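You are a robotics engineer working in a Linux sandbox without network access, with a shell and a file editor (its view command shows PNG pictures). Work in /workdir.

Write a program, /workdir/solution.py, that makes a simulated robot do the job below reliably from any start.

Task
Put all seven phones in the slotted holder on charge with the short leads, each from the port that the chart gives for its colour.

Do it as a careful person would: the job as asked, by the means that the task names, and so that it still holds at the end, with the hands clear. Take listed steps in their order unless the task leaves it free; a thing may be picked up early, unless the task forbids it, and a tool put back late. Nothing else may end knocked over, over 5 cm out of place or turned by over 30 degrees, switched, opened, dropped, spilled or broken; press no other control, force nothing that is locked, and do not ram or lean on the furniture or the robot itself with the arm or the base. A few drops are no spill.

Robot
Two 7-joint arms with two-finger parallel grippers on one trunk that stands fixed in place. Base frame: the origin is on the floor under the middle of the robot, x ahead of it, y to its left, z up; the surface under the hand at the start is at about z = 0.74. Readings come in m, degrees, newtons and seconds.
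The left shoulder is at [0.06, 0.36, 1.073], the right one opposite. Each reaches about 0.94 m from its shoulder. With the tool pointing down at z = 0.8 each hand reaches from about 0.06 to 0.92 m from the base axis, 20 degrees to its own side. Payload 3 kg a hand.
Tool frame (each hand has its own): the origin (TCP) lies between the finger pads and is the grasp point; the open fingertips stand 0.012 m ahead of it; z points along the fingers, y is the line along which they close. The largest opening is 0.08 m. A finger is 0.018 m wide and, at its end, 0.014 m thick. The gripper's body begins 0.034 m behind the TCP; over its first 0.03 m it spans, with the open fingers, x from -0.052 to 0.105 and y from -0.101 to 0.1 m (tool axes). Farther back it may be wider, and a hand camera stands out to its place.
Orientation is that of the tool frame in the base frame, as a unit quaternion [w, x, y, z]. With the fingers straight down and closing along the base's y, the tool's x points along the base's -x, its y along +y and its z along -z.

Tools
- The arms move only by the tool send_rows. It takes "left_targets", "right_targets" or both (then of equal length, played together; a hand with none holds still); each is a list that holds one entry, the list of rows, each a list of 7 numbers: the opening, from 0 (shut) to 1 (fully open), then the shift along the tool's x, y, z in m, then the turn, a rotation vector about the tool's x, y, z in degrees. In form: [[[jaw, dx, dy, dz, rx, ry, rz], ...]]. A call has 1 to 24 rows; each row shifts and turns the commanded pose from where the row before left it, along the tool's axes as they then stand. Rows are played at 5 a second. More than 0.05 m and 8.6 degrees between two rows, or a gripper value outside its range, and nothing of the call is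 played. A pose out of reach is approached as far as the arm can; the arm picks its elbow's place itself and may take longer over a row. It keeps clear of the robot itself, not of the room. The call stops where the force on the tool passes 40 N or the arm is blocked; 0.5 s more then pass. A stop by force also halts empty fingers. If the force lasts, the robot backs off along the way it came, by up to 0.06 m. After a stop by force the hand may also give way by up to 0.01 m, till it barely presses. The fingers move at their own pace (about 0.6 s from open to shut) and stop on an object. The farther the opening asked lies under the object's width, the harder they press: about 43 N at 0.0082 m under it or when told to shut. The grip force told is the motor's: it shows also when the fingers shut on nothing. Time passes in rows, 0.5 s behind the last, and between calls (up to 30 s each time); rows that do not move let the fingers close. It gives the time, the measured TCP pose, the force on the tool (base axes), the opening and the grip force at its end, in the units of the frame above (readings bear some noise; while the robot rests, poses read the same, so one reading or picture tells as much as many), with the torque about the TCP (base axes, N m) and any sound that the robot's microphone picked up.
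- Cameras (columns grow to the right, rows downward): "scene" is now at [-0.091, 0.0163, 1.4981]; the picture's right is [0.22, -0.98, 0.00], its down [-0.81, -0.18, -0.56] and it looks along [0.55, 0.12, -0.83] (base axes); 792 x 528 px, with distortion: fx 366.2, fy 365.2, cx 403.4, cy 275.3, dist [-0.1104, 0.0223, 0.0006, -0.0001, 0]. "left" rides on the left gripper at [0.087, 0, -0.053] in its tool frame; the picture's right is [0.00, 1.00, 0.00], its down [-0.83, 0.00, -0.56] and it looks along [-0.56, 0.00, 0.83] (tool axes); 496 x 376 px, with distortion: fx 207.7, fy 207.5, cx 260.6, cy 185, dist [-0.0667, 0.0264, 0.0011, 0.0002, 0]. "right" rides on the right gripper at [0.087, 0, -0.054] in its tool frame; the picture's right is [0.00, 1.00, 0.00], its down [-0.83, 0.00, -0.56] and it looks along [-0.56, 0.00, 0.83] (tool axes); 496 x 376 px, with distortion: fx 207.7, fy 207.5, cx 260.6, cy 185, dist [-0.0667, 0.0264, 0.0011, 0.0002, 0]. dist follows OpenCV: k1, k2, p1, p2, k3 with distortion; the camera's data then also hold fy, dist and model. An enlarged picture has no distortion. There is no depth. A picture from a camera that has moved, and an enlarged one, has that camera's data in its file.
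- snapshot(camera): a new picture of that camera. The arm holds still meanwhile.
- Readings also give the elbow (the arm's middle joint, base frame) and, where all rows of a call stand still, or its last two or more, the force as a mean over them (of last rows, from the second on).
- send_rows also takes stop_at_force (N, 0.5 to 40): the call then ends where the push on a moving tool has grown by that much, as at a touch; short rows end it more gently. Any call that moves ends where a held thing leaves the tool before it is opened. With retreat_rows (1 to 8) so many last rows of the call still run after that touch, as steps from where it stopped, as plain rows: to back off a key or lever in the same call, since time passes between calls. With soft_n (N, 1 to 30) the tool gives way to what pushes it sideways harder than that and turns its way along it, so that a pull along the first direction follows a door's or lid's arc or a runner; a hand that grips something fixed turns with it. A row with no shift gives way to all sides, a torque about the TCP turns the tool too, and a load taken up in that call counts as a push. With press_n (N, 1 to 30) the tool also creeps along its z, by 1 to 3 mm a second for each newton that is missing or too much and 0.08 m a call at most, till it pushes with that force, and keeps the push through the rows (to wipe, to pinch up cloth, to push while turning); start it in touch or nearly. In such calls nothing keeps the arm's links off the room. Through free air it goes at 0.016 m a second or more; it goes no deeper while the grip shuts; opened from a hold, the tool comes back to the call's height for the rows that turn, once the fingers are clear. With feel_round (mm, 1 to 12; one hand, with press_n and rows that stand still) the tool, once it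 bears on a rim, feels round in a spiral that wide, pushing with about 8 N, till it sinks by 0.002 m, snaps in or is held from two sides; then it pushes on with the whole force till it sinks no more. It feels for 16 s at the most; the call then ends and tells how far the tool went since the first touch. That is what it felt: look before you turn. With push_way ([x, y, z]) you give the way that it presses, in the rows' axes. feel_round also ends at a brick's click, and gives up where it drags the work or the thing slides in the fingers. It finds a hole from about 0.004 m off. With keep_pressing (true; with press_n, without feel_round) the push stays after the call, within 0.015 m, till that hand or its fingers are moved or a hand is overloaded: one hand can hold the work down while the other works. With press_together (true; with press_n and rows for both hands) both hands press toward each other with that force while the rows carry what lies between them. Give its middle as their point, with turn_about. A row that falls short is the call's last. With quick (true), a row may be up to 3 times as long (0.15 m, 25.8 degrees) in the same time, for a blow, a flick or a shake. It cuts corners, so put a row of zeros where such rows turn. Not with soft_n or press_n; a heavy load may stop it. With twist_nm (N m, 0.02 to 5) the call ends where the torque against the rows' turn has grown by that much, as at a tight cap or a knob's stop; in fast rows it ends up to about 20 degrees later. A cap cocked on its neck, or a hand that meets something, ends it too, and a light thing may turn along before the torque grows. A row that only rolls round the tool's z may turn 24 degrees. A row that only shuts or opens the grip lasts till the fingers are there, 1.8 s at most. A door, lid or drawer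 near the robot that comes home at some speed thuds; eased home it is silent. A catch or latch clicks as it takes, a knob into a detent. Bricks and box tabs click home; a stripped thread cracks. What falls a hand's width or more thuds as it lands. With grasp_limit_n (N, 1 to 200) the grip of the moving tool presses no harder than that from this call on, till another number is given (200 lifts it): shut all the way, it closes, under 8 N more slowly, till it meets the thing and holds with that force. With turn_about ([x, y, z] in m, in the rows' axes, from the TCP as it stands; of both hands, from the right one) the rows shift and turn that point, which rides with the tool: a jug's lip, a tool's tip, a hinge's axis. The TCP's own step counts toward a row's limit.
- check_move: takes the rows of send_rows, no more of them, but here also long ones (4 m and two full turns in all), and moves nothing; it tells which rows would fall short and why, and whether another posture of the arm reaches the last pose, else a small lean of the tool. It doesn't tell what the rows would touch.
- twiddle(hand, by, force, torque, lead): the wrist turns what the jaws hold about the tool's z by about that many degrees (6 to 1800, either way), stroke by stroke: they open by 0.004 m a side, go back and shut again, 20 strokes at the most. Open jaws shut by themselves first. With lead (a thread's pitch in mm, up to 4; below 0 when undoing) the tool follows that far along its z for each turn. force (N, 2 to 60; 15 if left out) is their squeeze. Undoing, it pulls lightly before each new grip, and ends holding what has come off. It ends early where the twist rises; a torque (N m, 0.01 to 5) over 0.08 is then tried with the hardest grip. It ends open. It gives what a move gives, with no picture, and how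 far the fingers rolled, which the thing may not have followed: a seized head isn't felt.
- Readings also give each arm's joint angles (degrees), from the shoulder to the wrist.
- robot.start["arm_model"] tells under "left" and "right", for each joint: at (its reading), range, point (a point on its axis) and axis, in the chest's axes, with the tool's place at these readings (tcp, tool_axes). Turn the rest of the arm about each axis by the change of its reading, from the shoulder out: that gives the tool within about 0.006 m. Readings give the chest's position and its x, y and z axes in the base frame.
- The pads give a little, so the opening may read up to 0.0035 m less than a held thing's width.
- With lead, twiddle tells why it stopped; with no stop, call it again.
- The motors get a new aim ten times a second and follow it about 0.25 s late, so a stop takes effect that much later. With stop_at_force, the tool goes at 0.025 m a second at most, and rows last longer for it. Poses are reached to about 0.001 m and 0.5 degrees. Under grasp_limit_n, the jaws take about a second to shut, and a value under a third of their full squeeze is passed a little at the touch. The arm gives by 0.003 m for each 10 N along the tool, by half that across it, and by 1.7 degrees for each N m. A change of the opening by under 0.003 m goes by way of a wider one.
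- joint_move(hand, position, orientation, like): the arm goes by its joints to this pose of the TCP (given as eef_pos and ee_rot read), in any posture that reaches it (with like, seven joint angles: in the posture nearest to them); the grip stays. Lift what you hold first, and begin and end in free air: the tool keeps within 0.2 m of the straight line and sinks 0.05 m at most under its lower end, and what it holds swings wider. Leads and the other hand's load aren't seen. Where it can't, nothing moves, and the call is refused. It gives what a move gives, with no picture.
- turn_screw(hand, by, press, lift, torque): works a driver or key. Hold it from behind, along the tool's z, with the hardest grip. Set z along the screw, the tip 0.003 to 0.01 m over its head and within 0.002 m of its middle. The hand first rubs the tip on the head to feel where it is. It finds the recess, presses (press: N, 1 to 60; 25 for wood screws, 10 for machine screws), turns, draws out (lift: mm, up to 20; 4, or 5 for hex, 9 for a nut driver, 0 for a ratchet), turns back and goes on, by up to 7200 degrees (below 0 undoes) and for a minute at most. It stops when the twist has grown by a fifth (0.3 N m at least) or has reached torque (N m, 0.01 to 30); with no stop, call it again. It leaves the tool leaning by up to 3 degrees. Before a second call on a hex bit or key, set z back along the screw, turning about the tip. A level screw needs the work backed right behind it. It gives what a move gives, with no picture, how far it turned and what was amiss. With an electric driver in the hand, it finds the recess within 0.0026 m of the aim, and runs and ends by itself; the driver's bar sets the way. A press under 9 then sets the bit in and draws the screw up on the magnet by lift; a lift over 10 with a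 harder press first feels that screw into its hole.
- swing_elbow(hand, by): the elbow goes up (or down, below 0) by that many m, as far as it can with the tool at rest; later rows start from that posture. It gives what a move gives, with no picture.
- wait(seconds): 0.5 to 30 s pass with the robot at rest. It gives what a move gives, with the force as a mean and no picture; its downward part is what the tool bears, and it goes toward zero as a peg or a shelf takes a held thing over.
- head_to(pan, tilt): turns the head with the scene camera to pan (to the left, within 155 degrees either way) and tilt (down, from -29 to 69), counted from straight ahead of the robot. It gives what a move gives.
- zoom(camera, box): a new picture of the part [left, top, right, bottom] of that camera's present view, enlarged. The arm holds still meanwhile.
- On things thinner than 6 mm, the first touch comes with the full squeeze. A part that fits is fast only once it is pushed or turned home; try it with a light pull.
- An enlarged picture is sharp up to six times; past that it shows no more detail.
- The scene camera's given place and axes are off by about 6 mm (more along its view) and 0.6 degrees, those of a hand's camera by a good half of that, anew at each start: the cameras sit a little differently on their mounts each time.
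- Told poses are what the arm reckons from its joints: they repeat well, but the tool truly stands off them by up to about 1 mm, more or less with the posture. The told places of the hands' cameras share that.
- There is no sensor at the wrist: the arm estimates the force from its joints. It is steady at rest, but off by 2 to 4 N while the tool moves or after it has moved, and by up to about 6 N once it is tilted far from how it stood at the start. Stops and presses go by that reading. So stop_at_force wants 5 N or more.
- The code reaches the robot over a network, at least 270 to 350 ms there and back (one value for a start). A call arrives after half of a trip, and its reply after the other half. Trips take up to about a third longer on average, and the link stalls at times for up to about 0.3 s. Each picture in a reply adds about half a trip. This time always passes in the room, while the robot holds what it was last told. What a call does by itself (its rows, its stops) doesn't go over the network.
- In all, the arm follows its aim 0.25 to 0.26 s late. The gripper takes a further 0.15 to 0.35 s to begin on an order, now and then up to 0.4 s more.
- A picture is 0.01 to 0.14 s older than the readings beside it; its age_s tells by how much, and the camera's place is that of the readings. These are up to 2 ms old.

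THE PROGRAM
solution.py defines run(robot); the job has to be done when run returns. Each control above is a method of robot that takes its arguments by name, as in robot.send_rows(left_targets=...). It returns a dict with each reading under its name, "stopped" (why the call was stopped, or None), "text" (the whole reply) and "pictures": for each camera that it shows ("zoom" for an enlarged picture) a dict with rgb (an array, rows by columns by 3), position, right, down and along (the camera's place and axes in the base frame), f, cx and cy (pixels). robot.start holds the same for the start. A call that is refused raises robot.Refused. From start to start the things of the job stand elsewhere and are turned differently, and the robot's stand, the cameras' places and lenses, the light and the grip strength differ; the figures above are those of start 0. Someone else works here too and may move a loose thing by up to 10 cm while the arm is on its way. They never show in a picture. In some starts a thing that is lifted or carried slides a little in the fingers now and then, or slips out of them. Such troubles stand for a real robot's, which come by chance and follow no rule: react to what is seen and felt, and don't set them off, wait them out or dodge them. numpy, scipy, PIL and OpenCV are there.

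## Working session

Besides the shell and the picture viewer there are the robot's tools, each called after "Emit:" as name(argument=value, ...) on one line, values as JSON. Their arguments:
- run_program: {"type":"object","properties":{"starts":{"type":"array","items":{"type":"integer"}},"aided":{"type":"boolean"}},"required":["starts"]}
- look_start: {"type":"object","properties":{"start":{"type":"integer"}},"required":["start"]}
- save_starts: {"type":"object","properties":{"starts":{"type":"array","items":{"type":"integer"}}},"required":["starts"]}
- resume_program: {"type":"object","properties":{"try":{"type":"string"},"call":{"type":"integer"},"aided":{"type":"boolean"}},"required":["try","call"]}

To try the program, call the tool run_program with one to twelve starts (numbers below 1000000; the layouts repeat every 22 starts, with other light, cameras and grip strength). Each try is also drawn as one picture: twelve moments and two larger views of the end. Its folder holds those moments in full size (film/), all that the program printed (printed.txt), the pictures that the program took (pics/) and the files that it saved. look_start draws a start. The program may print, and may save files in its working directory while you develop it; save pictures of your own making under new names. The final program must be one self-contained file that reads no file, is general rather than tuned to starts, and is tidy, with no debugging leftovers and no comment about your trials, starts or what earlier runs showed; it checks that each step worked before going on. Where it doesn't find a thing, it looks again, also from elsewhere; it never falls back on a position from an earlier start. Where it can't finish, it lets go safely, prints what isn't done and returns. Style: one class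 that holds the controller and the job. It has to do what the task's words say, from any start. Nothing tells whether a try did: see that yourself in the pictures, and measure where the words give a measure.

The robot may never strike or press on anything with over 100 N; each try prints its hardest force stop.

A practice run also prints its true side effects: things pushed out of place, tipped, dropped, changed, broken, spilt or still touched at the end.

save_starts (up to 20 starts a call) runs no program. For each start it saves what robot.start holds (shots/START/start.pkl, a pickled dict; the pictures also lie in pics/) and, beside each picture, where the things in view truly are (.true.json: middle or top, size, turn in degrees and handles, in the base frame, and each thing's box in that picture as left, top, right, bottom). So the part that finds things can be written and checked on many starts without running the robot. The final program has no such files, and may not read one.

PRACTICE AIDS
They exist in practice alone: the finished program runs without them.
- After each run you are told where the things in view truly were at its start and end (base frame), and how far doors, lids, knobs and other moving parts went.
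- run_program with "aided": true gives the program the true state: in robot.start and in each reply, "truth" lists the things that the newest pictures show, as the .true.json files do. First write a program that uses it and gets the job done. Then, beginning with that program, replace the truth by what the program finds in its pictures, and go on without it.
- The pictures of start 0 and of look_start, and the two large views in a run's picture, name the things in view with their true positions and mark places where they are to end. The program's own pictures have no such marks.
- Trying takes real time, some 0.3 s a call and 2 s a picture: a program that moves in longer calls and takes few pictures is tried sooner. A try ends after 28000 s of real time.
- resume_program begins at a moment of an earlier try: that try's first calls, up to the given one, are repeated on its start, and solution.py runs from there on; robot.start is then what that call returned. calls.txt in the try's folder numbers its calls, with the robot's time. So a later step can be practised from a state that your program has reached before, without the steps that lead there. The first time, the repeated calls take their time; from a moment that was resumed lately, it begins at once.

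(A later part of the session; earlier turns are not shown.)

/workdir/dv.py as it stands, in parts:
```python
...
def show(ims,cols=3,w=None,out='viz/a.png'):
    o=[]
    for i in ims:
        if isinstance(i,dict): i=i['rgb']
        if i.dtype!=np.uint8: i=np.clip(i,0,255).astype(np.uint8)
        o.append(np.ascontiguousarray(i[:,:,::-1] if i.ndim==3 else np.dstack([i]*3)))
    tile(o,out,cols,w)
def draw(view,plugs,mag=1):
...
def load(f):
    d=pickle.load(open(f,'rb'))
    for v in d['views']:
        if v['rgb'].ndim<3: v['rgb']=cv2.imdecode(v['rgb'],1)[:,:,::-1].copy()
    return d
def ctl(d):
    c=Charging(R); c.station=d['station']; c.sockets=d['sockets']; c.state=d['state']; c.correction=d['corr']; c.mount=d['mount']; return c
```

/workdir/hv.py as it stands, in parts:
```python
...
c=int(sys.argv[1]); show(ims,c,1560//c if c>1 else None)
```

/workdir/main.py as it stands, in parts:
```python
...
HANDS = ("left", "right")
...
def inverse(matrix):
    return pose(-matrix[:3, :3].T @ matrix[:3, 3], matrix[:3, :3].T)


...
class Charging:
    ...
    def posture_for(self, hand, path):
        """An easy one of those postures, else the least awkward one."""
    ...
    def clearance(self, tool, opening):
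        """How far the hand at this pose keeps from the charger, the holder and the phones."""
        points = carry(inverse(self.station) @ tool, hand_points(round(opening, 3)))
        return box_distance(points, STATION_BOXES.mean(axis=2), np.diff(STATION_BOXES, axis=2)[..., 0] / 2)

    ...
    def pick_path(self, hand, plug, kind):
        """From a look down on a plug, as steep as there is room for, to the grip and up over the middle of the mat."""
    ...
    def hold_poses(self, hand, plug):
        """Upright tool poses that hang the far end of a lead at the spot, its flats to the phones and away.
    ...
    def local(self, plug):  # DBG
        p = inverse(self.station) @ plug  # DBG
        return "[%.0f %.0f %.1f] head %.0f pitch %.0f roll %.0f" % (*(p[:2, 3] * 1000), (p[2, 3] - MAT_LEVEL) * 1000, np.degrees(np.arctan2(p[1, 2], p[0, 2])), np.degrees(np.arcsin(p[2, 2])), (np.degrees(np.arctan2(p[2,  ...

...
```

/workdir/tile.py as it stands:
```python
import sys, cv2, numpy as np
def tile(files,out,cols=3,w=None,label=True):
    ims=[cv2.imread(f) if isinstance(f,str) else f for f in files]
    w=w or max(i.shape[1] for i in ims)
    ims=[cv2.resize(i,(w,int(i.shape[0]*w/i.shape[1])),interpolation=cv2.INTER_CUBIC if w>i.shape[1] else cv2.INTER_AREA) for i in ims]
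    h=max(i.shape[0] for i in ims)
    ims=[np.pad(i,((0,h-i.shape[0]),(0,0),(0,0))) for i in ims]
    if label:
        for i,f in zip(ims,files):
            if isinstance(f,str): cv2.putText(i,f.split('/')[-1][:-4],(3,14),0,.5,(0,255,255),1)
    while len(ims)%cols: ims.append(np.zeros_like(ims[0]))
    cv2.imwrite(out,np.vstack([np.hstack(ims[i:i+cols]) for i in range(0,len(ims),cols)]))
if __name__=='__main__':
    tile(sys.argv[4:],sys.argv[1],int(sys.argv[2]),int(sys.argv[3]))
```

```bash
cd /workdir; for s in 9 14 16 27; do echo == $s; grep -E "touch left wide|touch right wide|felt|step [0-9] \['slim'\]|HEARD" runs/022_start$s/log.txt | cut -c1-150; done
```

```text
== 9
  164 #89 step 1 ['slim'] {'l': ('wide', True)}
  186 #101   touch left wide [-0.1  0.4  3. ] False
  189 #102   felt [-0.5  0.4 -1.2] True it sank and bears again, or is held from
  302 #165   felt [ 0.1  0.5 -0.2] True  it sank and bears again, or is held fro
  315 #172 step 2 ['slim'] {'l': ('wide', True)}
  337 #184   touch left wide [0.2 0.4 5. ] False
  340 #185   felt [-0.1  0.6  0.8] True it sank and bears again, or is held from
  486 #258   felt [ 1.  -0.6  5.1] False 
  500 #267   felt [-0.7  1.3  0.3] True  it sank and bears again, or is held fro
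  508 #272 step 3 ['slim'] {'l': ('wide', True)}
  530 #284   touch left wide [0.1 0.3 6.3] False
  536 #285   felt [-1.5  0.5  0.6] True it sank and bears again, or is held from
  680 #365 step 4 ['slim'] {'l': ('wide', True)}
  702 #377   touch left wide [-0.1  0.5  5. ] False
  708 #378   felt [-0.3  0.6  0.2] True it sank and bears again, or is held from
  790 #427 HEARD ['heard: thud']
  887 #471   felt [-0.5  0.5  5.7] False 
  906 #484 step 5 ['slim'] {'l': ('wide', True)}
  929 #496   touch left wide [0.5 0.3 1.5] True
 1070 #573   felt [0.1 1.8 0.2] True  it sank and bears again, or is held fro
 1084 #581 step 6 ['slim'] {'l': ('wide', True)}
 1106 #593   touch left wide [0.1 0.5 4.4] False
 1109 #594   felt [-0.6  0.1 -0. ] True it sank and bears again, or is held from
 1239 #665   felt [-1.   1.8 -0.2] True  it sank and bears again, or is held fro
 1251 #672 step 7 ['slim'] {'l': ('wide', True)}
 1272 #683   touch left wide [0.3 0.4 4.8] False
 1277 #684   felt [-0.5  0.2  0.1] True it sank and bears again, or is held from
== 14
  148 #84 step 1 ['slim'] {'l': ('wide', True)}
  171 #96   touch left wide [0.3 0.9 2.4] False
  174 #97   felt [-0.5  0.6 -0.8] True it sank and bears again, or is held from
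  312 #176 step 2 ['slim'] {'l': ('wide', True)}
  330 #186   touch left wide [-0.1 -0.7  9.1] False
  335 #187   felt [-0.3  1.1 -0.1] True it sank and bears again, or is held from
  442 #246   felt [0.5 1.6 0.3] True  it sank and bears again, or is held fro
  448 #250 step 3 ['slim'] {'l': ('wide', True)}
  471 #262   touch left wide [0.4 1.1 3.2] False
  474 #263   felt [-0.2  0.8 -0.1] True it sank and bears again, or is held from
  620 #347 step 4 ['slim'] {'l': ('wide', True)}
  638 #357   touch left wide [-0.1  0.7  8.6] False
  642 #358   felt [-0.2  1.1 -0.7] True it sank and bears again, or is held from
  776 #430   felt [-0.4  1.2 -0.3] True  it sank and bears again, or is held fro
  789 #437 step 5 ['slim'] {'l': ('wide', True)}
  808 #447   touch left wide [0.3 0.8 1.7] True
  958 #519   felt [-0.7  0.2  5.9] False 
  981 #534 step 6 ['slim'] {'l': ('wide', True)}
 1000 #544   touch left wide [0.9 1.2 2.4] True
 1139 #621 step 7 ['slim'] {'l': ('wide', True)}
 1161 #633   touch left wide [0.7 1.1 2.2] False
 1163 #634   felt [-0.1  1.3 -0.7] True it sank and bears again, or is held from
== 16
  244 #135 step 1 ['slim'] {'l': ('wide', True)}
  264 #146 step 1 ['slim'] {'l': ('wide', True)}
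  285 #159   touch left wide [-0.3  0.1  3.7] False
  289 #160   felt [-0.9  0.2 -0.1] True it sank and bears again, or is held from
  412 #230 step 2 ['slim'] {'l': ('wide', True)}
  435 #242   touch left wide [-0.2  0.3  3.3] False
  438 #243   felt [-0.8  0.2  0.3] True it sank and bears again, or is held from
  551 #304   felt [ 0.2  1.8 -0. ] True  it sank and bears again, or is held fro
  558 #308 step 3 ['slim'] {'l': ('wide', True)}
  581 #320   touch left wide [-0.   0.2  3.2] True
  700 #384   felt [ 0.3  0.6 -0.2] True  it sank and bears again, or is held fro
  712 #391 step 4 ['slim'] {'l': ('wide', True)}
  730 #401   touch left wide [-0.1  0.1  8.2] False
  734 #402   felt [-1.3  0.1 -0.2] True it sank and bears again, or is held from
  867 #477   felt [-0.2  1.8 -0.3] True  it sank and bears again, or is held fro
  879 #484 step 5 ['slim'] {'l': ('wide', True)}
  902 #497   touch left wide [0.1 0.2 3.6] False
  905 #498   felt [-0.6  0.2  0.2] True it sank and bears again, or is held from
 1043 #572   felt [-1.3  0.4 -0.3] True  it sank and bears again, or is held fro
 1056 #579 step 6 ['slim'] {'l': ('wide', True)}
 1075 #589   touch left wide [-0.2  0.1  4.2] False
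 1078 #590   felt [-0.9  0.  -0.1] True it sank and bears again, or is held from
 1217 #667 step 7 ['slim'] {'l': ('wide', True)}
 1239 #679   touch left wide [0.2 0.  3.5] False
 1242 #680   felt [-0.7  0.1 -0. ] True it sank and bears again, or is held from
== 27
  140 #80 step 1 ['slim'] {'l': ('wide', True)}
  160 #92   touch left wide [0.  0.3 3.2] False
  164 #93   felt [ 0.4  0.4 -0.2] True it sank and bears again, or is held from
  277 #162 step 2 ['slim'] {'l': ('wide', True)}
  298 #174   touch left wide [-0.1  0.4  1.6] True
  414 #245 step 3 ['slim'] {'l': ('wide', True)}
  435 #257   touch left wide [0.3 0.3 1.4] True
  552 #326 step 4 ['slim'] {'l': ('wide', True)}
  573 #338   touch left wide [0.4 0.2 2.1] False
  575 #339   felt [-0.5  0.2 -0.3] True it sank and bears again, or is held from
  686 #404 step 5 ['slim'] {'l': ('wide', True)}
  707 #416   touch left wide [0.1 0.5 1.6] False
  709 #417   felt [ 0.3  0.7 -0.1] True it sank and bears again, or is held from
  840 #497 step 6 ['slim'] {'l': ('wide', True)}
  861 #509   touch left wide [0.5 0.5 0.8] True
  988 #586   felt [-0.1  0.3 -0.5] True  it sank and bears again, or is held fro
 1000 #594 step 7 ['slim'] {'l': ('wide', True)}
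 1016 #603   touch left wide [0.1 0.8 6.4] False
 1021 #604   felt [-0.6  1.  -0.6] True it sank and bears again, or is held from
```

```bash
cd /workdir; for s in 18 19; do echo == $s; grep -E "pick|TROUBLE|fit |choose|gripped|blocked|drawn" runs/022_start$s/log.txt | cut -c1-150; done; ls runs/022_start18/k*lost* runs/022_start19/k*lost*
```

```text
== 18
   49 #31 choose 1.36 {'lw': 1.4, 'ls': 1.66, 'rw': 1.66, 'rs': 1.4}
   49 #31 pick left wide [-220 141 4.7] head 94 pitch 1 roll 3
   64 #36   fit 0.98 top 0.98 [-217 142 3.6] head 93 pitch 2 roll -0 crowd 0.00
   69 #39   gripped 0.015 [-0.1  0.2  0.4] lean 0
  193 #115 choose 1.41 {'lw': 1.4, 'ls': 1.74, 'rw': 1.74, 'rs': 1.4}
  193 #115 pick right slim [-196 -160 6.9] head -94 pitch 2 roll 44
  209 #120   fit 0.88 top 0.99 [-193 -160 3.3] head -93 pitch 2 roll -1 crowd 0.00
  214 #123   gripped 0.0108 [0.1 0.4 0.3] lean 0
  328 #193 choose 1.73 {'lw': 1.65, 'ls': 1.42, 'rw': 1.42, 'rs': 1.65}
  328 #193 pick right slim [-160 -218 2.8] head -88 pitch -2 roll -0
  344 #198   fit 0.97 top 0.99 [-161 -218 3.7] head -90 pitch 2 roll -0 crowd 0.00
  349 #201   gripped 0.0108 [0.1 0.2 0.7] lean 0
  465 #271 choose 1.53 {'lw': 1.4, 'ls': 1.65, 'rw': 1.65, 'rs': 1.4}
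  465 #271 pick left wide [-135 217 3.7] head 89 pitch -1 roll 1
  481 #276   fit 0.98 top 0.97 [-133 218 4.2] head 90 pitch 2 roll -0 crowd 0.00
  486 #279   gripped 0.015 [-0.2  0.3 -0.1] lean 0
  624 #362 choose 1.80 {'lw': 1.65, 'ls': 1.4, 'rw': 1.4, 'rs': 1.65}
  624 #362 pick right slim [-125 -243 3.8] head -93 pitch 1 roll -1
  640 #367   fit 0.96 top 0.97 [-124 -243 3.5] head -91 pitch 1 roll 0 crowd 0.00
  645 #370   gripped 0.0108 [0.5 0.1 0.2] lean 0
  772 #448 choose 1.64 {'lw': 1.4, 'ls': 1.65, 'rw': 1.65, 'rs': 1.4}
  772 #448 pick left wide [-79 219 3.9] head 84 pitch -0 roll 2
  786 #453   fit 0.98 top 0.97 [-77 220 4.8] head 85 pitch 3 roll 0 crowd 0.00
  791 #456   gripped 0.015 [ 0.4 -0.1  0.2] lean 0
  932 #539 choose 4.01 {'lw': 1.65, 'ls': 1.4, 'rw': 1.4, 'rs': 1.65}
  932 #539 pick right slim [-24 -302 6.3] head -1 pitch 1 roll 78
  945 #542 TROUBLE advance the slim plug is not where it was seen
  957 #552 choose 4.43 {'lw': 1.65, 'ls': 1.4, 'rw': 1.4, 'rs': 1.65}
  957 #552 pick right slim [-24 -302 6.2] head -1 pitch 1 roll 78
  969 #555 TROUBLE advance the slim plug is not where it was seen
  980 #565 choose 4.45 {'lw': 1.65, 'ls': 1.4, 'rw': 1.4, 'rs': 1.65}
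  980 #565 pick right slim [-65 -303 6.4] head -179 pitch 0 roll -68
  991 #568 TROUBLE advance the slim plug is not where it was seen
 1000 #578 choose 4.77 {'lw': 1.65, 'ls': 1.4, 'rw': 1.4, 'rs': 1.65}
 1000 #578 pick right slim [-24 -302 6.3] head -1 pitch 0 roll 76
 1013 #581 TROUBLE advance the slim plug is not where it was seen
 1023 #593 choose 5.06 {'lw': 1.65, 'ls': 1.4, 'rw': 1.4, 'rs': 1.65}
 1023 #593 pick right slim [-65 -303 6.4] head -179 pitch 0 roll -68
 1036 #596 TROUBLE advance the slim plug is not where it was seen
 1046 #606 choose 5.47 {'lw': 1.65, 'ls': 1.4, 'rw': 1.4, 'rs': 1.65}
 1046 #606 pick right slim [-65 -303 6.4] head -179 pitch 0 roll -68
 1059 #609 TROUBLE advance the slim plug is not where it was seen
 1068 #619 choose 5.44 {'lw': 1.65, 'ls': 1.4, 'rw': 1.4, 'rs': 1.65}
 1068 #619 pick right slim [-24 -302 6.2] head -1 pitch 1 roll 78
 1082 #622 TROUBLE advance the slim plug is not where it was seen
 1092 #632 choose 5.97 {'lw': 1.65, 'ls': 1.4, 'rw': 1.4, 'rs': 1.65}
 1092 #632 pick right slim [-65 -303 6.4] head -179 pitch 0 roll -68
 1105 #635 TROUBLE advance the slim plug is not where it was seen
== 19
   50 #31 choose 1.40 {'lw': 1.4, 'ls': 1.67, 'rw': 1.67, 'rs': 1.4}
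   50 #31 pick right slim [-200 -226 3.3] head -88 pitch -1 roll 1
   67 #36   fit 0.98 top 0.97 [-200 -227 3.8] head -89 pitch 2 roll 1 crowd 0.00
   72 #39   gripped 0.0109 [ 0.2 -0.7 -0.1] lean 0
  198 #115 choose 1.43 {'lw': 1.4, 'ls': 1.74, 'rw': 1.74, 'rs': 1.4}
  198 #115 pick right slim [-185 -173 2.8] head -88 pitch -2 roll 1
  214 #120   fit 0.97 top 0.98 [-186 -173 4.1] head -90 pitch 1 roll 1 crowd 0.00
  219 #123   gripped 0.0109 [-0.1 -0.1  0.2] lean 0
  366 #203 choose 1.73 {'lw': 1.65, 'ls': 1.41, 'rw': 1.41, 'rs': 1.65}
  366 #203 pick left wide [-170 156 3.9] head 97 pitch -0 roll 1
  383 #208   fit 0.98 top 0.99 [-170 157 3.4] head 97 pitch 2 roll -0 crowd 0.00
  389 #211   gripped 0.0149 [ 0.3  0.1 -0.1] lean 0
  528 #290 choose 1.53 {'lw': 1.4, 'ls': 1.65, 'rw': 1.65, 'rs': 1.4}
  528 #290 pick left wide [-135 217 3.6] head 88 pitch -1 roll -1
  544 #295   fit 0.98 top 0.98 [-135 218 4.0] head 90 pitch 2 roll -0 crowd 0.00
  548 #298   gripped 0.0152 [ 0.1 -0.  -0.1] lean 0
  721 #391 choose 1.81 {'lw': 1.65, 'ls': 1.4, 'rw': 1.4, 'rs': 1.65}
  721 #391 pick right slim [-119 -238 3.2] head -88 pitch -2 roll 1
  737 #396   fit 0.93 top 0.93 [-120 -239 3.4] head -91 pitch 1 roll -3 crowd 0.00
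  742 #399   gripped 0.0109 [-0.1  0.   0. ] lean 0
  875 #478 choose 1.73 {'lw': 1.4, 'ls': 1.65, 'rw': 1.65, 'rs': 1.4}
  875 #478 pick right slim [-33 -235 2.9] head -86 pitch -1 roll 2
  890 #483   fit 0.94 top 0.95 [-34 -236 4.3] head -88 pitch 2 roll -0 crowd 0.00
  895 #486   gripped 0.0109 [0.5 0.1 0.4] lean 0
 1033 #569 choose 3.68 {'lw': 1.65, 'ls': 1.4, 'rw': 1.4, 'rs': 1.65}
 1033 #569 pick right slim [-25 -301 6.8] head -1 pitch 1 roll 73
 1050 #572 TROUBLE advance the slim plug is not where it was seen
 1062 #582 choose 4.18 {'lw': 1.65, 'ls': 1.4, 'rw': 1.4, 'rs': 1.65}
 1062 #582 pick right slim [-25 -301 6.7] head -1 pitch 1 roll 74
 1077 #585 TROUBLE advance the slim plug is not where it was seen
 1089 #595 choose 4.68 {'lw': 1.65, 'ls': 1.4, 'rw': 1.4, 'rs': 1.65}
 1089 #595 pick right slim [-25 -301 6.7] head -1 pitch 1 roll 73
 1103 #598 TROUBLE advance the slim plug is not where it was seen
 1114 #608 choose 5.38 {'lw': 1.65, 'ls': 1.4, 'rw': 1.4, 'rs': 1.65}
 1114 #608 pick right slim [-25 -301 6.7] head -1 pitch 1 roll 74
 1130 #611 TROUBLE advance the slim plug is not where it was seen
 1142 #623 choose 5.71 {'lw': 1.65, 'ls': 1.4, 'rw': 1.4, 'rs': 1.65}
 1142 #623 pick right slim [-25 -301 6.7] head -1 pitch 1 roll 74
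 1158 #626 TROUBLE advance the slim plug is not where it was seen
 1169 #636 choose 6.20 {'lw': 1.65, 'ls': 1.4, 'rw': 1.4, 'rs': 1.65}
 1169 #636 pick right slim [-25 -301 6.7] head -1 pitch 1 roll 73
 1186 #641   fit 0.33 top 0.49 [-31 -297 15.8] head -1 pitch 0 roll -88 crowd 1.00
 1186 #641 TROUBLE advance the slim plug cannot be taken where it lies
 1197 #651 choose 6.62 {'lw': 1.65, 'ls': 1.4, 'rw': 1.4, 'rs': 1.65}
 1197 #651 pick right slim [-25 -301 6.8] head -1 pitch 1 roll 74
 1212 #656   fit 0.29 top 0.47 [-31 -296 16.0] head -1 pitch -0 roll -85 crowd 1.00
 1212 #656 TROUBLE advance the slim plug cannot be taken where it lies
 1223 #666 choose 7.30 {'lw': 1.65, 'ls': 1.4, 'rw': 1.4, 'rs': 1.65}
 1223 #666 pick right slim [-25 -301 6.8] head -1 pitch 1 roll 74
 1238 #669 TROUBLE advance the slim plug is not where it was seen
runs/022_start18/k057_lost.pkl
runs/022_start18/k060_lost.pkl
runs/022_start18/k063_lost.pkl
runs/022_start18/k066_lost.pkl
runs/022_start18/k069_lost.pkl
runs/022_start18/k072_lost.pkl
runs/022_start18/k075_lost.pkl
runs/022_start18/k078_lost.pkl
runs/022_start19/k061_lost.pkl
runs/022_start19/k064_lost.pkl
runs/022_start19/k067_lost.pkl
runs/022_start19/k070_lost.pkl
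runs/022_start19/k073_lost.pkl
runs/022_start19/k082_lost.pkl
```

```bash
cd /workdir; cat hv.py; cat dv.py | head -60
```

```text
import sys
from dv import *
ims=[]
for a in sys.argv[2:]:
    f,_,sel=a.partition(':')
    for f in sorted(glob.glob('runs/'+f+'.pkl')):
        d=load(f); r=d['rest']; P=[(0,r[1],r[0])] if len(r)>1 and isinstance(r[1],str) and 'n' not in sel else []
        for i,v in enumerate(d['views']):
            if sel.strip('n') and str(i) not in sel: continue
            im=draw(v,P); cv2.putText(im,f[5:-4].replace('start',''),(4,14),0,.5,(255,255,0),1,cv2.LINE_AA); ims.append(im)
c=int(sys.argv[1]); show(ims,c,1560//c if c>1 else None)
import json,glob,cv2,numpy as np,pickle
from main import *
np.set_printoptions(precision=4,suppress=True,linewidth=200)
class R: start=pickle.load(open('/workdir/shots/0/start.pkl','rb'))
def loadview(png,camera='scene'):
    j=json.load(open(png[:-4]+'.json')); P=camera_pose(j)
    return dict(camera=camera,told=P,pose=P,rgb=cv2.imread(png)[:,:,::-1].copy(),f=j['f'],centre=np.array([j['cx'],j['cy']]))
from tile import tile
def show(ims,cols=3,w=None,out='viz/a.png'):
    o=[]
    for i in ims:
        if isinstance(i,dict): i=i['rgb']
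        if i.dtype!=np.uint8: i=np.clip(i,0,255).astype(np.uint8)
        o.append(np.ascontiguousarray(i[:,:,::-1] if i.ndim==3 else np.dstack([i]*3)))
    tile(o,out,cols,w)
def draw(view,plugs,mag=1):
    im=cv2.resize(view['rgb'],None,fx=mag,fy=mag,interpolation=cv2.INTER_CUBIC)
    for share,kind,plug in plugs:
        col=(255,0,0) if kind=='wide' else (0,200,0)
        for part in plug_parts(kind)[:3]:
            px=hull_of(view,carry(plug,part))[1]
            cv2.polylines(im,[np.round(((px+.5)*mag-.5)*16).astype(np.int32)],True,col,1,cv2.LINE_AA,4)
        u=project(view,carry(plug,[0,0,.012]))*mag
        roll=np.degrees(np.arctan2(plug[2,0],plug[2,1]))%180
        cv2.putText(im,'%.2f r%d'%(share,roll),(int(u[0]),int(u[1])),0,.45,(255,255,0),1,cv2.LINE_AA)
    return im
def load(f):
    d=pickle.load(open(f,'rb'))
    for v in d['views']:
        if v['rgb'].ndim<3: v['rgb']=cv2.imdecode(v['rgb'],1)[:,:,::-1].copy()
    return d
def ctl(d):
    c=Charging(R); c.station=d['station']; c.sockets=d['sockets']; c.state=d['state']; c.correction=d['corr']; c.mount=d['mount']; return c
```

```bash
cd /workdir; cat > t41.py <<'E'
from dv import *
import sys
ims=[]
for f in sys.argv[1:]:
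    d=load(sorted(glob.glob('runs/'+f+'*.pkl'))[0]); P=d['rest'][0]; c=ctl(d)
    for p in P: print(f,'%.2f'%p[0],p[1],c.local(p[2]))
    ims+=[draw(v,P) for v in d['views']]
show(ims,3,520)
E
python3 t41.py 022_start18/k056 022_start19/k060
```

```text
022_start18/k056 0.99 wide [-40 162 3.8] head 62 pitch -1 roll 1
022_start18/k056 0.93 slim [-88 -201 3.7] head -69 pitch 1 roll 0
022_start18/k056 0.76 wide [-91 -201 8.2] head -64 pitch -2 roll -33
022_start18/k056 0.62 slim [-31 -20 5.7] head -85 pitch -1 roll -44
022_start18/k056 0.61 slim [-24 -302 6.3] head -1 pitch 1 roll 78
022_start18/k056 0.57 slim [-65 -303 6.4] head -179 pitch 0 roll -67
022_start18/k056 0.56 wide [-31 -19 8.2] head -84 pitch -1 roll -38
022_start18/k056 0.55 wide [-33 3 9.1] head 94 pitch 3 roll 37
022_start18/k056 0.51 slim [-33 0 6.0] head 93 pitch 2 roll 46
022_start18/k056 0.46 slim [3 28 3.3] head -1 pitch -0 roll -0
022_start18/k056 0.45 wide [-31 32 8.1] head 86 pitch -2 roll 39
022_start18/k056 0.45 wide [-0 -17 7.3] head -25 pitch -0 roll 86
022_start19/k060 0.97 wide [-36 195 3.8] head 61 pitch 0 roll -0
022_start19/k060 0.88 slim [-58 -170 3.9] head -69 pitch 1 roll 2
022_start19/k060 0.70 wide [-61 -170 8.4] head -71 pitch 2 roll -76
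022_start19/k060 0.67 slim [-25 -301 6.8] head -1 pitch 1 roll 73
022_start19/k060 0.51 slim [-31 -20 5.9] head -85 pitch -1 roll -44
```

View /workdir/viz/a.png

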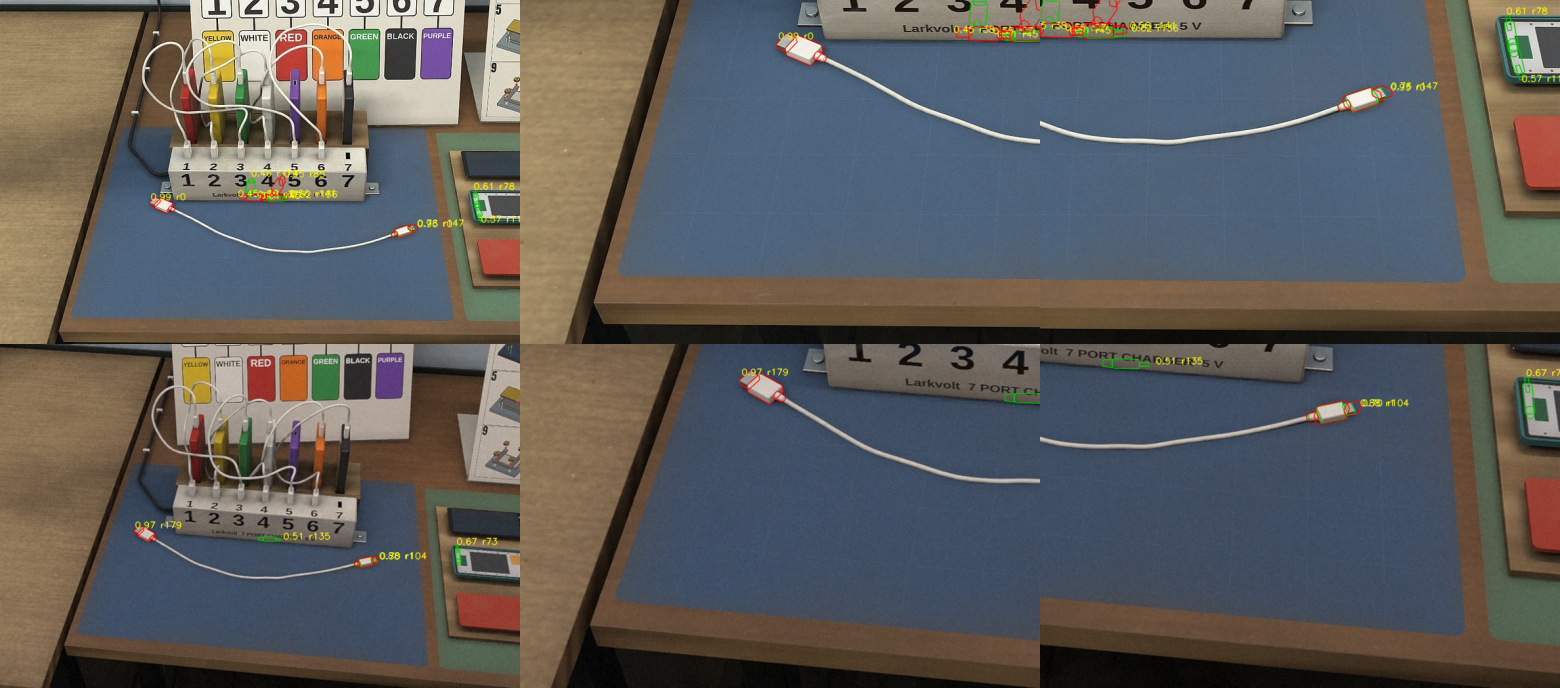

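```bash
cd /workdir; cat > t42.py <<'E'
from dv import *
import sys,main
main.log=lambda *a:0
for f in sys.argv[1:]:
    d=load(sorted(glob.glob('runs/'+f+'*.pkl'))[0]); P=d['rest'][0]; c=ctl(d)
    for s,kind,plug in P:
      if s>.85:
        print(f,kind,c.local(plug))
        for hand in HANDS:
            path=c.pick_path(hand,plug,kind)
            print('  ',hand,'clear %.1f'%(c.clearance(path[1],.026)*1e3),'lean %.0f'%np.degrees(np.arccos(-path[1][2,2])),[(p,round(c.posture_for(hand,path+[h])[0],2)) for p,h in c.hold_poses(hand,inverse(path[1])@plug)])
E
python3 t42.py 022_start18/k056 022_start19/k060; python3 hv.py 4 '022_start1[89]/k00[12]*surv*:0n' '022_start1[89]/k04*surv*:0n' '022_start1[89]/k03*surv*:0n'
```

```text
022_start18/k056 wide [-40 162 3.8] head 62 pitch -1 roll 1
   left clear -14.2 lean 14 [(np.float64(0.0), 0.3), (np.float64(0.4), 0.3)]
   right clear -14.2 lean 14 [(np.float64(0.0), 2.0), (np.float64(0.4), 2.0)]
022_start18/k056 slim [-88 -201 3.7] head -69 pitch 1 roll 0
   left clear 0.5 lean 14 [(np.float64(0.0), np.float64(0.64)), (np.float64(0.4), 2.0)]
   right clear 0.5 lean 14 [(np.float64(0.0), 0.3), (np.float64(0.4), 0.3)]
022_start19/k060 wide [-36 195 3.8] head 61 pitch 0 roll -0
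   left clear -6.7 lean 14 [(np.float64(0.0), 0.3), (np.float64(0.4), 0.3)]
   right clear -6.7 lean 14 [(np.float64(0.0), 2.0), (np.float64(0.4), 2.0)]
022_start19/k060 slim [-58 -170 3.9] head -69 pitch 1 roll 2
   left clear -8.8 lean 14 [(np.float64(0.0), np.float64(0.73)), (np.float64(0.4), 2.0)]
   right clear -8.8 lean 14 [(np.float64(0.0), 0.3), (np.float64(0.4), 0.3)]
```

View /workdir/viz/a.png

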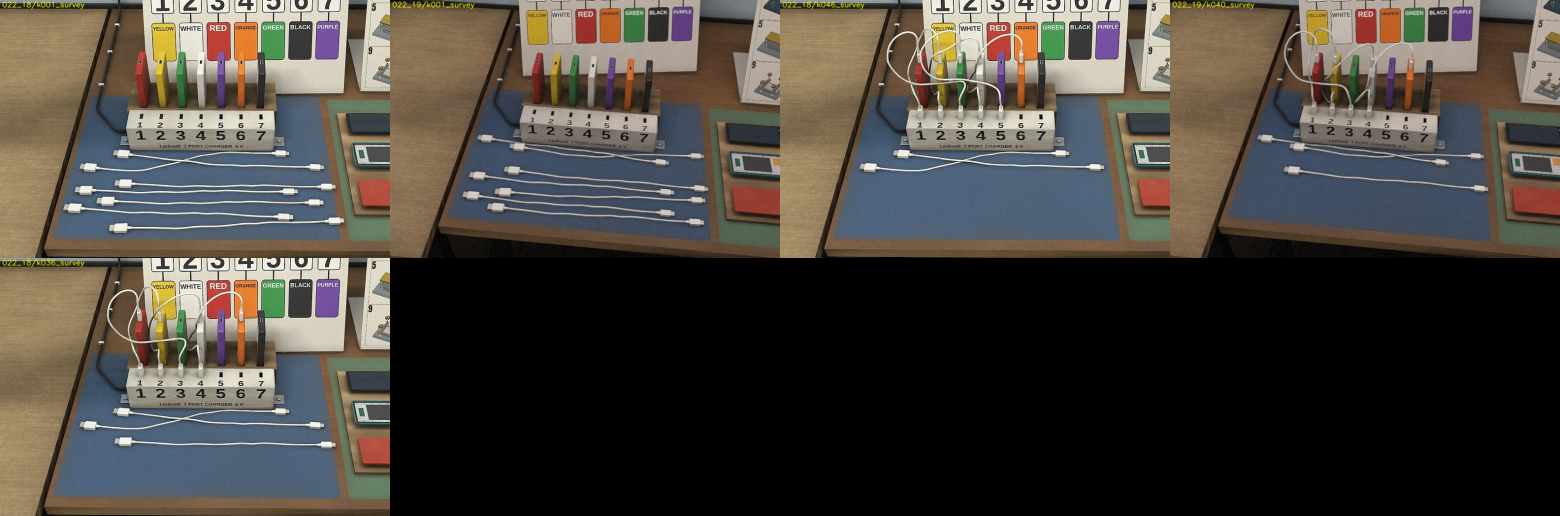

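```bash
cd /workdir; for s in 8 9 11 15 16 17; do echo == $s; grep -B9 -A7 "TROUBLE" runs/022_start$s/log.txt | grep -v "slots" | cut -c1-170; done
```

```text
== 8
  719 #408   hang left slim 0.49 [36. 44. 66.] [ 6.9 10.6 -6.9] tilt [ 0. -0.] twist -18
  719 #408   shift holder (0.011484761774120267, 18.664303614666697) 0.001
  728 #413   hang left slim 0.48 [41. 42. 62.] [ 3.4  1.3 -1.1] tilt [ 1. -2.] twist 35
  733 #417   hang left slim 0.48 [40. 43. 61.] [ 3.4  1.3 -1.1] tilt [ 1. -2.] twist 35
  738 #421   hang left slim 0.47 [37. 43. 61.] [ 3.4  1.2 -1. ] tilt [ 1. -1.] twist 35
  744 #425   hang left slim 0.47 [38. 44. 61.] [ 3.4  1.2 -1. ] tilt [ 1. -2.] twist 35
  749 #429   hang left slim 0.47 [39. 43. 61.] [ 3.4  1.2 -1. ] tilt [ 1. -2.] twist 35
  754 #433   hang left slim 0.48 [40. 42. 61.] [ 3.4  1.3 -1. ] tilt [ 1. -1.] twist 35
  762 #436   taken 0.007 kink 2
  762 #436 TROUBLE advance the slim plug is not in the fingers (0.007 m)
  773 #444 step 5 [] {'r': ('wide', False)}
  783 #451   hang left slim 0.49 [39. 41. 65.] [ 3.7 -0.7 -7.7] tilt [ 1. -2.] twist 19
  788 #455   hang left slim 0.48 [39. 41. 64.] [ 3.7 -0.7 -7.8] tilt [ 1. -2.] twist 19
  793 #459   hang left slim 0.49 [38. 44. 65.] [ 3.9 -5.2 -8.1] tilt [-1. -0.] twist -20
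  798 #463   hang left slim 0.49 [39. 41. 67.] [ 3.6 -0.7 -7.8] tilt [ 1. -2.] twist 19
  803 #467   hang left slim 0.49 [38. 41. 68.] [ 4.  -5.2 -9.9] tilt [-1.  0.] twist -18
  808 #471   hang left slim 0.49 [39. 42. 66.] [ 3.8 -5.2 -8.2] tilt [-1. -0.] twist -20
--
  838 #492   hang left slim 0.47 [39. 40. 61.] [ 1.8  5.2 -0.2] tilt [ 1. -4.] twist 43
  843 #496   hang left slim 0.46 [39. 36. 64.] [2.  5.6 1.1] tilt [ 2. -3.] twist 49
  843 #496   shift holder (0.05031475831193668, 49.23218681769032) 0.034
  853 #501   hang left slim 0.44 [40. 51. 44.] [-8.   5.4  8.7] tilt [ -2. -15.] twist -17
  858 #505   hang left slim 0.44 [36. 52. 43.] [-8.   5.4  8.8] tilt [ -2. -14.] twist -17
  863 #509   hang left slim 0.44 [37. 51. 43.] [-8.   5.4  8.8] tilt [ -2. -14.] twist -18
  869 #513   hang left slim 0.43 [37. 52. 43.] [-8.   5.4  8.8] tilt [ -2. -14.] twist -18
  874 #517   hang left slim 0.44 [39. 50. 45.] [-8.   5.4  8.8] tilt [ -1. -15.] twist -17
  879 #521   hang left slim 0.43 [38. 51. 42.] [-7.9  5.4  8.7] tilt [ -1. -15.] twist -17
  895 #527 TROUBLE advance the hanging slim plug could not be taken
  905 #534 step 5 [] {}
  905 #537 choose 1.73 {'lw': 1.98, 'ls': 1.74, 'rw': 1.74, 'rs': 1.98}
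  905 #537 pick right wide [-201 -2 3.9] head 20 pitch -0 roll 1
  926 #543   fit 0.97 top 0.97 [-201 -3 4.5] head 20 pitch 1 roll -0 crowd 0.00
  931 #546   gripped 0.015 [-0.4 -0.1  0.1] lean 0
  933 #547 step 5 [] {'r': ('wide', False)}
  944 #554   hang left slim 0.86 [77. 92. 92.] [-7.2 -6.   4.4] tilt [18. -2.] twist 3
== 9
  748 #401 step 5 [] {'r': ('slim', False)}
  759 #407   hang left wide 0.37 [15. 91.  4.] [-38.3 -21.7  25.4] tilt [ 3. -5.] twist -1
  765 #411   hang left wide 0.46 [74. 47. 21.] [38.1  9.8 19. ] tilt [4. 1.] twist -6
  770 #415   hang left wide 0.61 [63. 77. 64.] [-4.6 12.8 -0.9] tilt [-2.  1.] twist -11
  776 #419   hang left wide 0.74 [65. 86. 71.] [ 1.4  5.6 -3.6] tilt [ 1. -0.] twist -6
  782 #423   hang left wide 0.74 [63. 86. 69.] [ 1.4  5.6 -3.8] tilt [1. 0.] twist -7
  790 #426   taken 0.007 kink -0
  790 #426 step 5 [] {'r': ('slim', False), 'l': ('wide', True)}
  790 #427 HEARD ['heard: thud']
  794 #427 TROUBLE advance a move ended early: stopped in row 16 (left hand): the held thing left the tool; the commanded pose is now the measured one
  802 #433 step 5 [] {'r': ('slim', False)}
  812 #439   hang left wide 0.75 [67. 87. 78.] [ 4.8  6.4 -1.4] tilt [-4.  1.] twist -5
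  818 #443   hang left wide 0.76 [67. 88. 79.] [ 4.7  6.3 -1.3] tilt [-4.  1.] twist -5
  826 #446   taken 0.007 kink -1
  826 #446 step 5 [] {'r': ('slim', False), 'l': ('wide', True)}
  838 #453   hang right slim 0.79 [70. 84. 86.] [-21.4  -6.9  10.2] tilt [13. -6.] twist 27
  844 #457   hang right slim 0.80 [68. 85. 87.] [-21.5  -6.9  10.2] tilt [13. -6.] twist 28
== 11
  519 #295 choose 1.85 {'lw': 1.73, 'ls': 1.97, 'rw': 1.97, 'rs': 1.73}
  519 #295 pick left wide [-140 204 4.2] head 88 pitch -1 roll -1
  533 #300   fit 0.98 top 0.99 [-139 204 4.1] head 88 pitch 2 roll -0 crowd 0.00
  538 #303   gripped 0.0152 [-0.   0.4  0. ] lean 0
  540 #304 step 4 [] {'l': ('wide', False)}
  551 #311   hang right slim 0.89 [92. 86. 91.] [-8.8 -8.1  3.1] tilt [ 0. -2.] twist -8
  556 #315   hang right slim 0.87 [85. 85. 91.] [-8.8 -8.1  3.2] tilt [ 1. -2.] twist 5
  564 #318   taken 0.0056 kink -2
  564 #318 step 4 [] {'l': ('wide', False), 'r': ('slim', True)}
  566 #319 TROUBLE advance a move ended early: stopped in row 8 (right hand): the held thing left the tool; the commanded pose is now the measured one
  573 #325 step 4 [] {'l': ('wide', False)}
  584 #332   hang right slim 0.87 [87. 86. 88.] [-9.1 -4.8  1.4] tilt [ 1. -0.] twist 5
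  588 #336   hang right slim 0.87 [91. 88. 86.] [-8.9 -4.7  1.5] tilt [-0. -0.] twist 5
  596 #339   taken 0.0059 kink -0
  596 #339 step 4 [] {'l': ('wide', False), 'r': ('slim', True)}
  608 #346   hang left wide 0.67 [69. 60. 74.] [10.7  0.7  1.1] tilt [ 7. -6.] twist -23
  613 #350   hang left wide 0.68 [68. 61. 74.] [10.7  0.8  1.2] tilt [ 7. -6.] twist -23
== 15
  143 #78   inspect right slim 0.93 [-2.1  0.8  0.6] tilt -8
  149 #80   touch right slim [0.1 0.5 2.5] False
  152 #81   felt [ 0.3  1.4 -0. ] True  it sank and bears again, or is held fro
  159 #85 step 1 ['slim'] {'l': ('wide', True)}
  166 #87   bring left 0.79 stages 4
  168 #89   refused left [483.7 228.7 907.2] 0.49
  170 #91   refused left [491.2 228.7 897.2] 0.84
  171 #93   refused left [498.7 228.7 887.2] 2.00
  171 #93 TROUBLE advance a move was refused: it found no way there; nothing moved
  179 #99 step 1 ['slim'] {'l': ('wide', True)}
  182 #100   bring left 0.32 stages 1
  184 #101   bring left 0.81 stages 4
  188 #103   like off [-7.  1.  7.  0.  1. -1. -1.]
  194 #109   inspect left wide 0.76 [2.3 0.3 0. ] tilt 1
  199 #111   touch left wide [-0.2 -0.5  4.7] False
== 16
   74 #40   fit 0.98 top 0.98 [-186 216 3.7] head 90 pitch 2 roll -1 crowd 0.00
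   79 #43   gripped 0.015 [0.  0.2 0.2] lean 0
   81 #44 step 1 [] {'l': ('wide', False)}
   91 #50   hang right slim 0.72 [65. 59. 90.] [-8.1 -8.  -1. ] tilt [-1. -2.] twist -10
   97 #54   hang right slim 0.73 [69. 61. 90.] [-8.3 -8.  -1.5] tilt [ 0. -2.] twist 6
  102 #58   hang right slim 0.73 [66. 59. 90.] [-8.1 -8.  -1.1] tilt [-1. -2.] twist -10
  108 #62   hang right slim 0.75 [68. 66. 92.] [-8.2 -8.  -1.2] tilt [ 0. -2.] twist 6
  113 #66   hang right slim 0.72 [65. 58. 90.] [-8.1 -8.  -1. ] tilt [-1. -2.] twist -10
  119 #70   hang right slim 0.73 [67. 63. 91.] [-8.2 -8.  -1.5] tilt [ 0. -2.] twist 6
  134 #75 TROUBLE advance the hanging slim plug could not be taken
  145 #82 step 1 [] {}
  145 #85 choose 1.42 {'lw': 1.46, 'ls': 1.88, 'rw': 1.88, 'rs': 1.46}
  145 #85 pick right slim [-216 -190 4.9] head -87 pitch -2 roll 46
  159 #90   fit 0.96 top 0.97 [-215 -191 3.6] head -88 pitch 1 roll -0 crowd 0.00
  165 #93   gripped 0.0107 [ 0.1 -0.1  0.2] lean 0
  167 #94 step 1 [] {'r': ('slim', False)}
  181 #101   hang left wide 0.78 [71. 89. 75.] [ 3.6 -3.6 -1.2] tilt [ 2. -1.] twist -3
--
  220 #122 step 1 [] {'l': ('wide', True), 'r': ('slim', True)}
  227 #124   bring right 0.72 stages 1
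  231 #129   inspect right slim 0.92 [1.7 0.3 0.1] tilt 0
  237 #131   touch right slim [0.3 0.3 2.9] True
  244 #135 step 1 ['slim'] {'l': ('wide', True)}
  251 #137   bring left 0.81 stages 4
  255 #139   like off [ 0. -4.  0.  1.  8. -4. -6.]
  255 #140   refused left [491.3 178.9 897. ] 1.08
  255 #140 TROUBLE advance a move was refused: it found no way there; nothing moved
  264 #146 step 1 ['slim'] {'l': ('wide', True)}
  268 #148   bring left 0.83 stages 5
  280 #157   inspect left wide 0.80 [-0.7 -0.   0.3] tilt -0
  285 #159   touch left wide [-0.3  0.1  3.7] False
  289 #160   felt [-0.9  0.2 -0.1] True it sank and bears again, or is held from
  308 #172 step 2 [] {}
== 17
  130 #73   bring right 0.71 stages 2
  135 #79   inspect right slim 0.95 [ 2.7 -0.1 -1.1] tilt -4
  141 #81   touch right slim [-0.   0.   4.7] False
  143 #82   felt [0.1 1.1 0.5] True  it sank and bears again, or is held fro
  151 #87 step 1 ['slim'] {'l': ('wide', True)}
  156 #88   like off [-6.  0.  6. -0.  0.  0. -0.]
  159 #89   bring left 0.81 stages 4
  163 #92   refused left [491.9 178.2 897.2] 1.09
  163 #92 TROUBLE advance a move was refused: it found no way there; nothing moved
  171 #98 step 1 ['slim'] {'l': ('wide', True)}
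  175 #100   bring left 0.83 stages 5
  186 #109   inspect left wide 0.73 [1.5 0.1 0.8] tilt 0
  191 #111   touch left wide [0.3 0.5 3.2] False
  195 #112   felt [-0.6  0.5 -1.1] True it sank and bears again, or is held from
  213 #124 step 2 [] {}
--
  612 #355   bring left 0.92 stages 4
  621 #363   inspect left wide 0.83 [0.5 0.4 1.1] tilt -1
  626 #365   touch left wide [0.1 0.6 5. ] False
  630 #366   felt [-0.6  0.8 -0.3] True it sank and bears again, or is held from
  647 #377 step 5 [] {}
  647 #380 choose 2.09 {'lw': 1.96, 'ls': 1.74, 'rw': 1.74, 'rs': 1.96}
  647 #380 pick right slim [-136 -162 3.0] head -87 pitch -1 roll -0
  665 #386   fit 0.97 top 0.98 [-135 -162 3.6] head -88 pitch 1 roll 3 crowd 0.00
  665 #386 TROUBLE advance the slim plug cannot be taken where it lies
  674 #393 step 5 [] {}
  674 #396 choose 2.33 {'lw': 1.96, 'ls': 1.74, 'rw': 1.74, 'rs': 1.96}
  674 #396 pick left wide [-148 227 4.5] head 93 pitch 1 roll 2
  691 #402   fit 0.99 top 0.98 [-147 227 3.3] head 92 pitch 2 roll 0 crowd 0.52
  695 #404   blocked [-0.2 -0.2  6.4]
  699 #405   drawn 0.0493 [-0.2  0.5 -0.4] [-4.5, 1.5, 10.3] None
  704 #410   fit 0.99 top 0.98 [-147 227 3.7] head 91 pitch 2 roll 0 crowd 0.06
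```

```bash
cd /workdir; grep -n "" runs/022_start8/log.txt | sed -n '/step 5/,$p' | head -14 | cut -c1-170; ls runs/022_start8 | grep -E "^k0(3[4-9]|4|5|6)" | tr '\n' ' '; python3 hv.py 3 '022_start8/k040*' '022_start8/k045*' '022_start8/k064*'
```

```text
102:  663 #373 step 5 [] {}
103:  663 #376 choose 2.17 {'lw': 1.98, 'ls': 1.74, 'rw': 1.74, 'rs': 1.98}
104:  663 #376 pick right wide [-99 -181 4.6] head -95 pitch 0 roll -13
105:  680 #381   fit 0.70 top 0.73 [-98 -182 7.4] head -91 pitch -0 roll -50 crowd 0.00
106:  685 #384   gripped 0.0108 [0.2 0.3 1.2] lean 7
107:  687 #385 step 5 [] {'r': ('wide', False)}
108:  698 #392   hang left slim 0.50 [38. 47. 64.] [ 6.9 10.6 -7.8] tilt [ 1. -0.] twist -20
109:  703 #396   hang left slim 0.48 [38. 41. 65.] [ 7.  10.6 -7.4] tilt [ 2. -0.] twist 20
110:  709 #400   hang left slim 0.49 [37. 45. 65.] [ 6.9 10.7 -7.2] tilt [ 0. -0.] twist -18
111:  714 #404   hang left slim 0.49 [38. 44. 65.] [ 6.9 10.6 -7.1] tilt [ 0. -0.] twist -18
112:  719 #408   hang left slim 0.49 [36. 44. 66.] [ 6.9 10.6 -6.9] tilt [ 0. -0.] twist -18
113:  719 #408   shift holder (0.011484761774120267, 18.664303614666697) 0.001
114:  728 #413   hang left slim 0.48 [41. 42. 62.] [ 3.4  1.3 -1.1] tilt [ 1. -2.] twist 35
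115:  733 #417   hang left slim 0.48 [40. 43. 61.] [ 3.4  1.3 -1.1] tilt [ 1. -2.] twist 35
k034_hang.pkl k035_inspect.pkl k036_inspect.pkl k037_survey.pkl k038_pick.pkl k039_hang.pkl k040_hang.pkl k041_hang.pkl k042_hang.pkl k043_hang.pkl k044_hang.pkl k045_hang.pkl k046_hang.pkl k047_hang.pkl k048_hang.pkl k049_hang.pkl k050_trouble.pkl k051_hang.pkl k052_hang.pkl k053_hang.pkl k054_hang.pkl k055_hang.pkl k056_hang.pkl k057_hang.pkl k058_hang.pkl k059_hang.pkl k060_hang.pkl k061_hang.pkl k062_hang.pkl k063_hang.pkl k064_hang.pkl k065_hang.pkl k066_hang.pkl k067_hang.pkl k068_hang.pkl k069_trouble.pkl 
```

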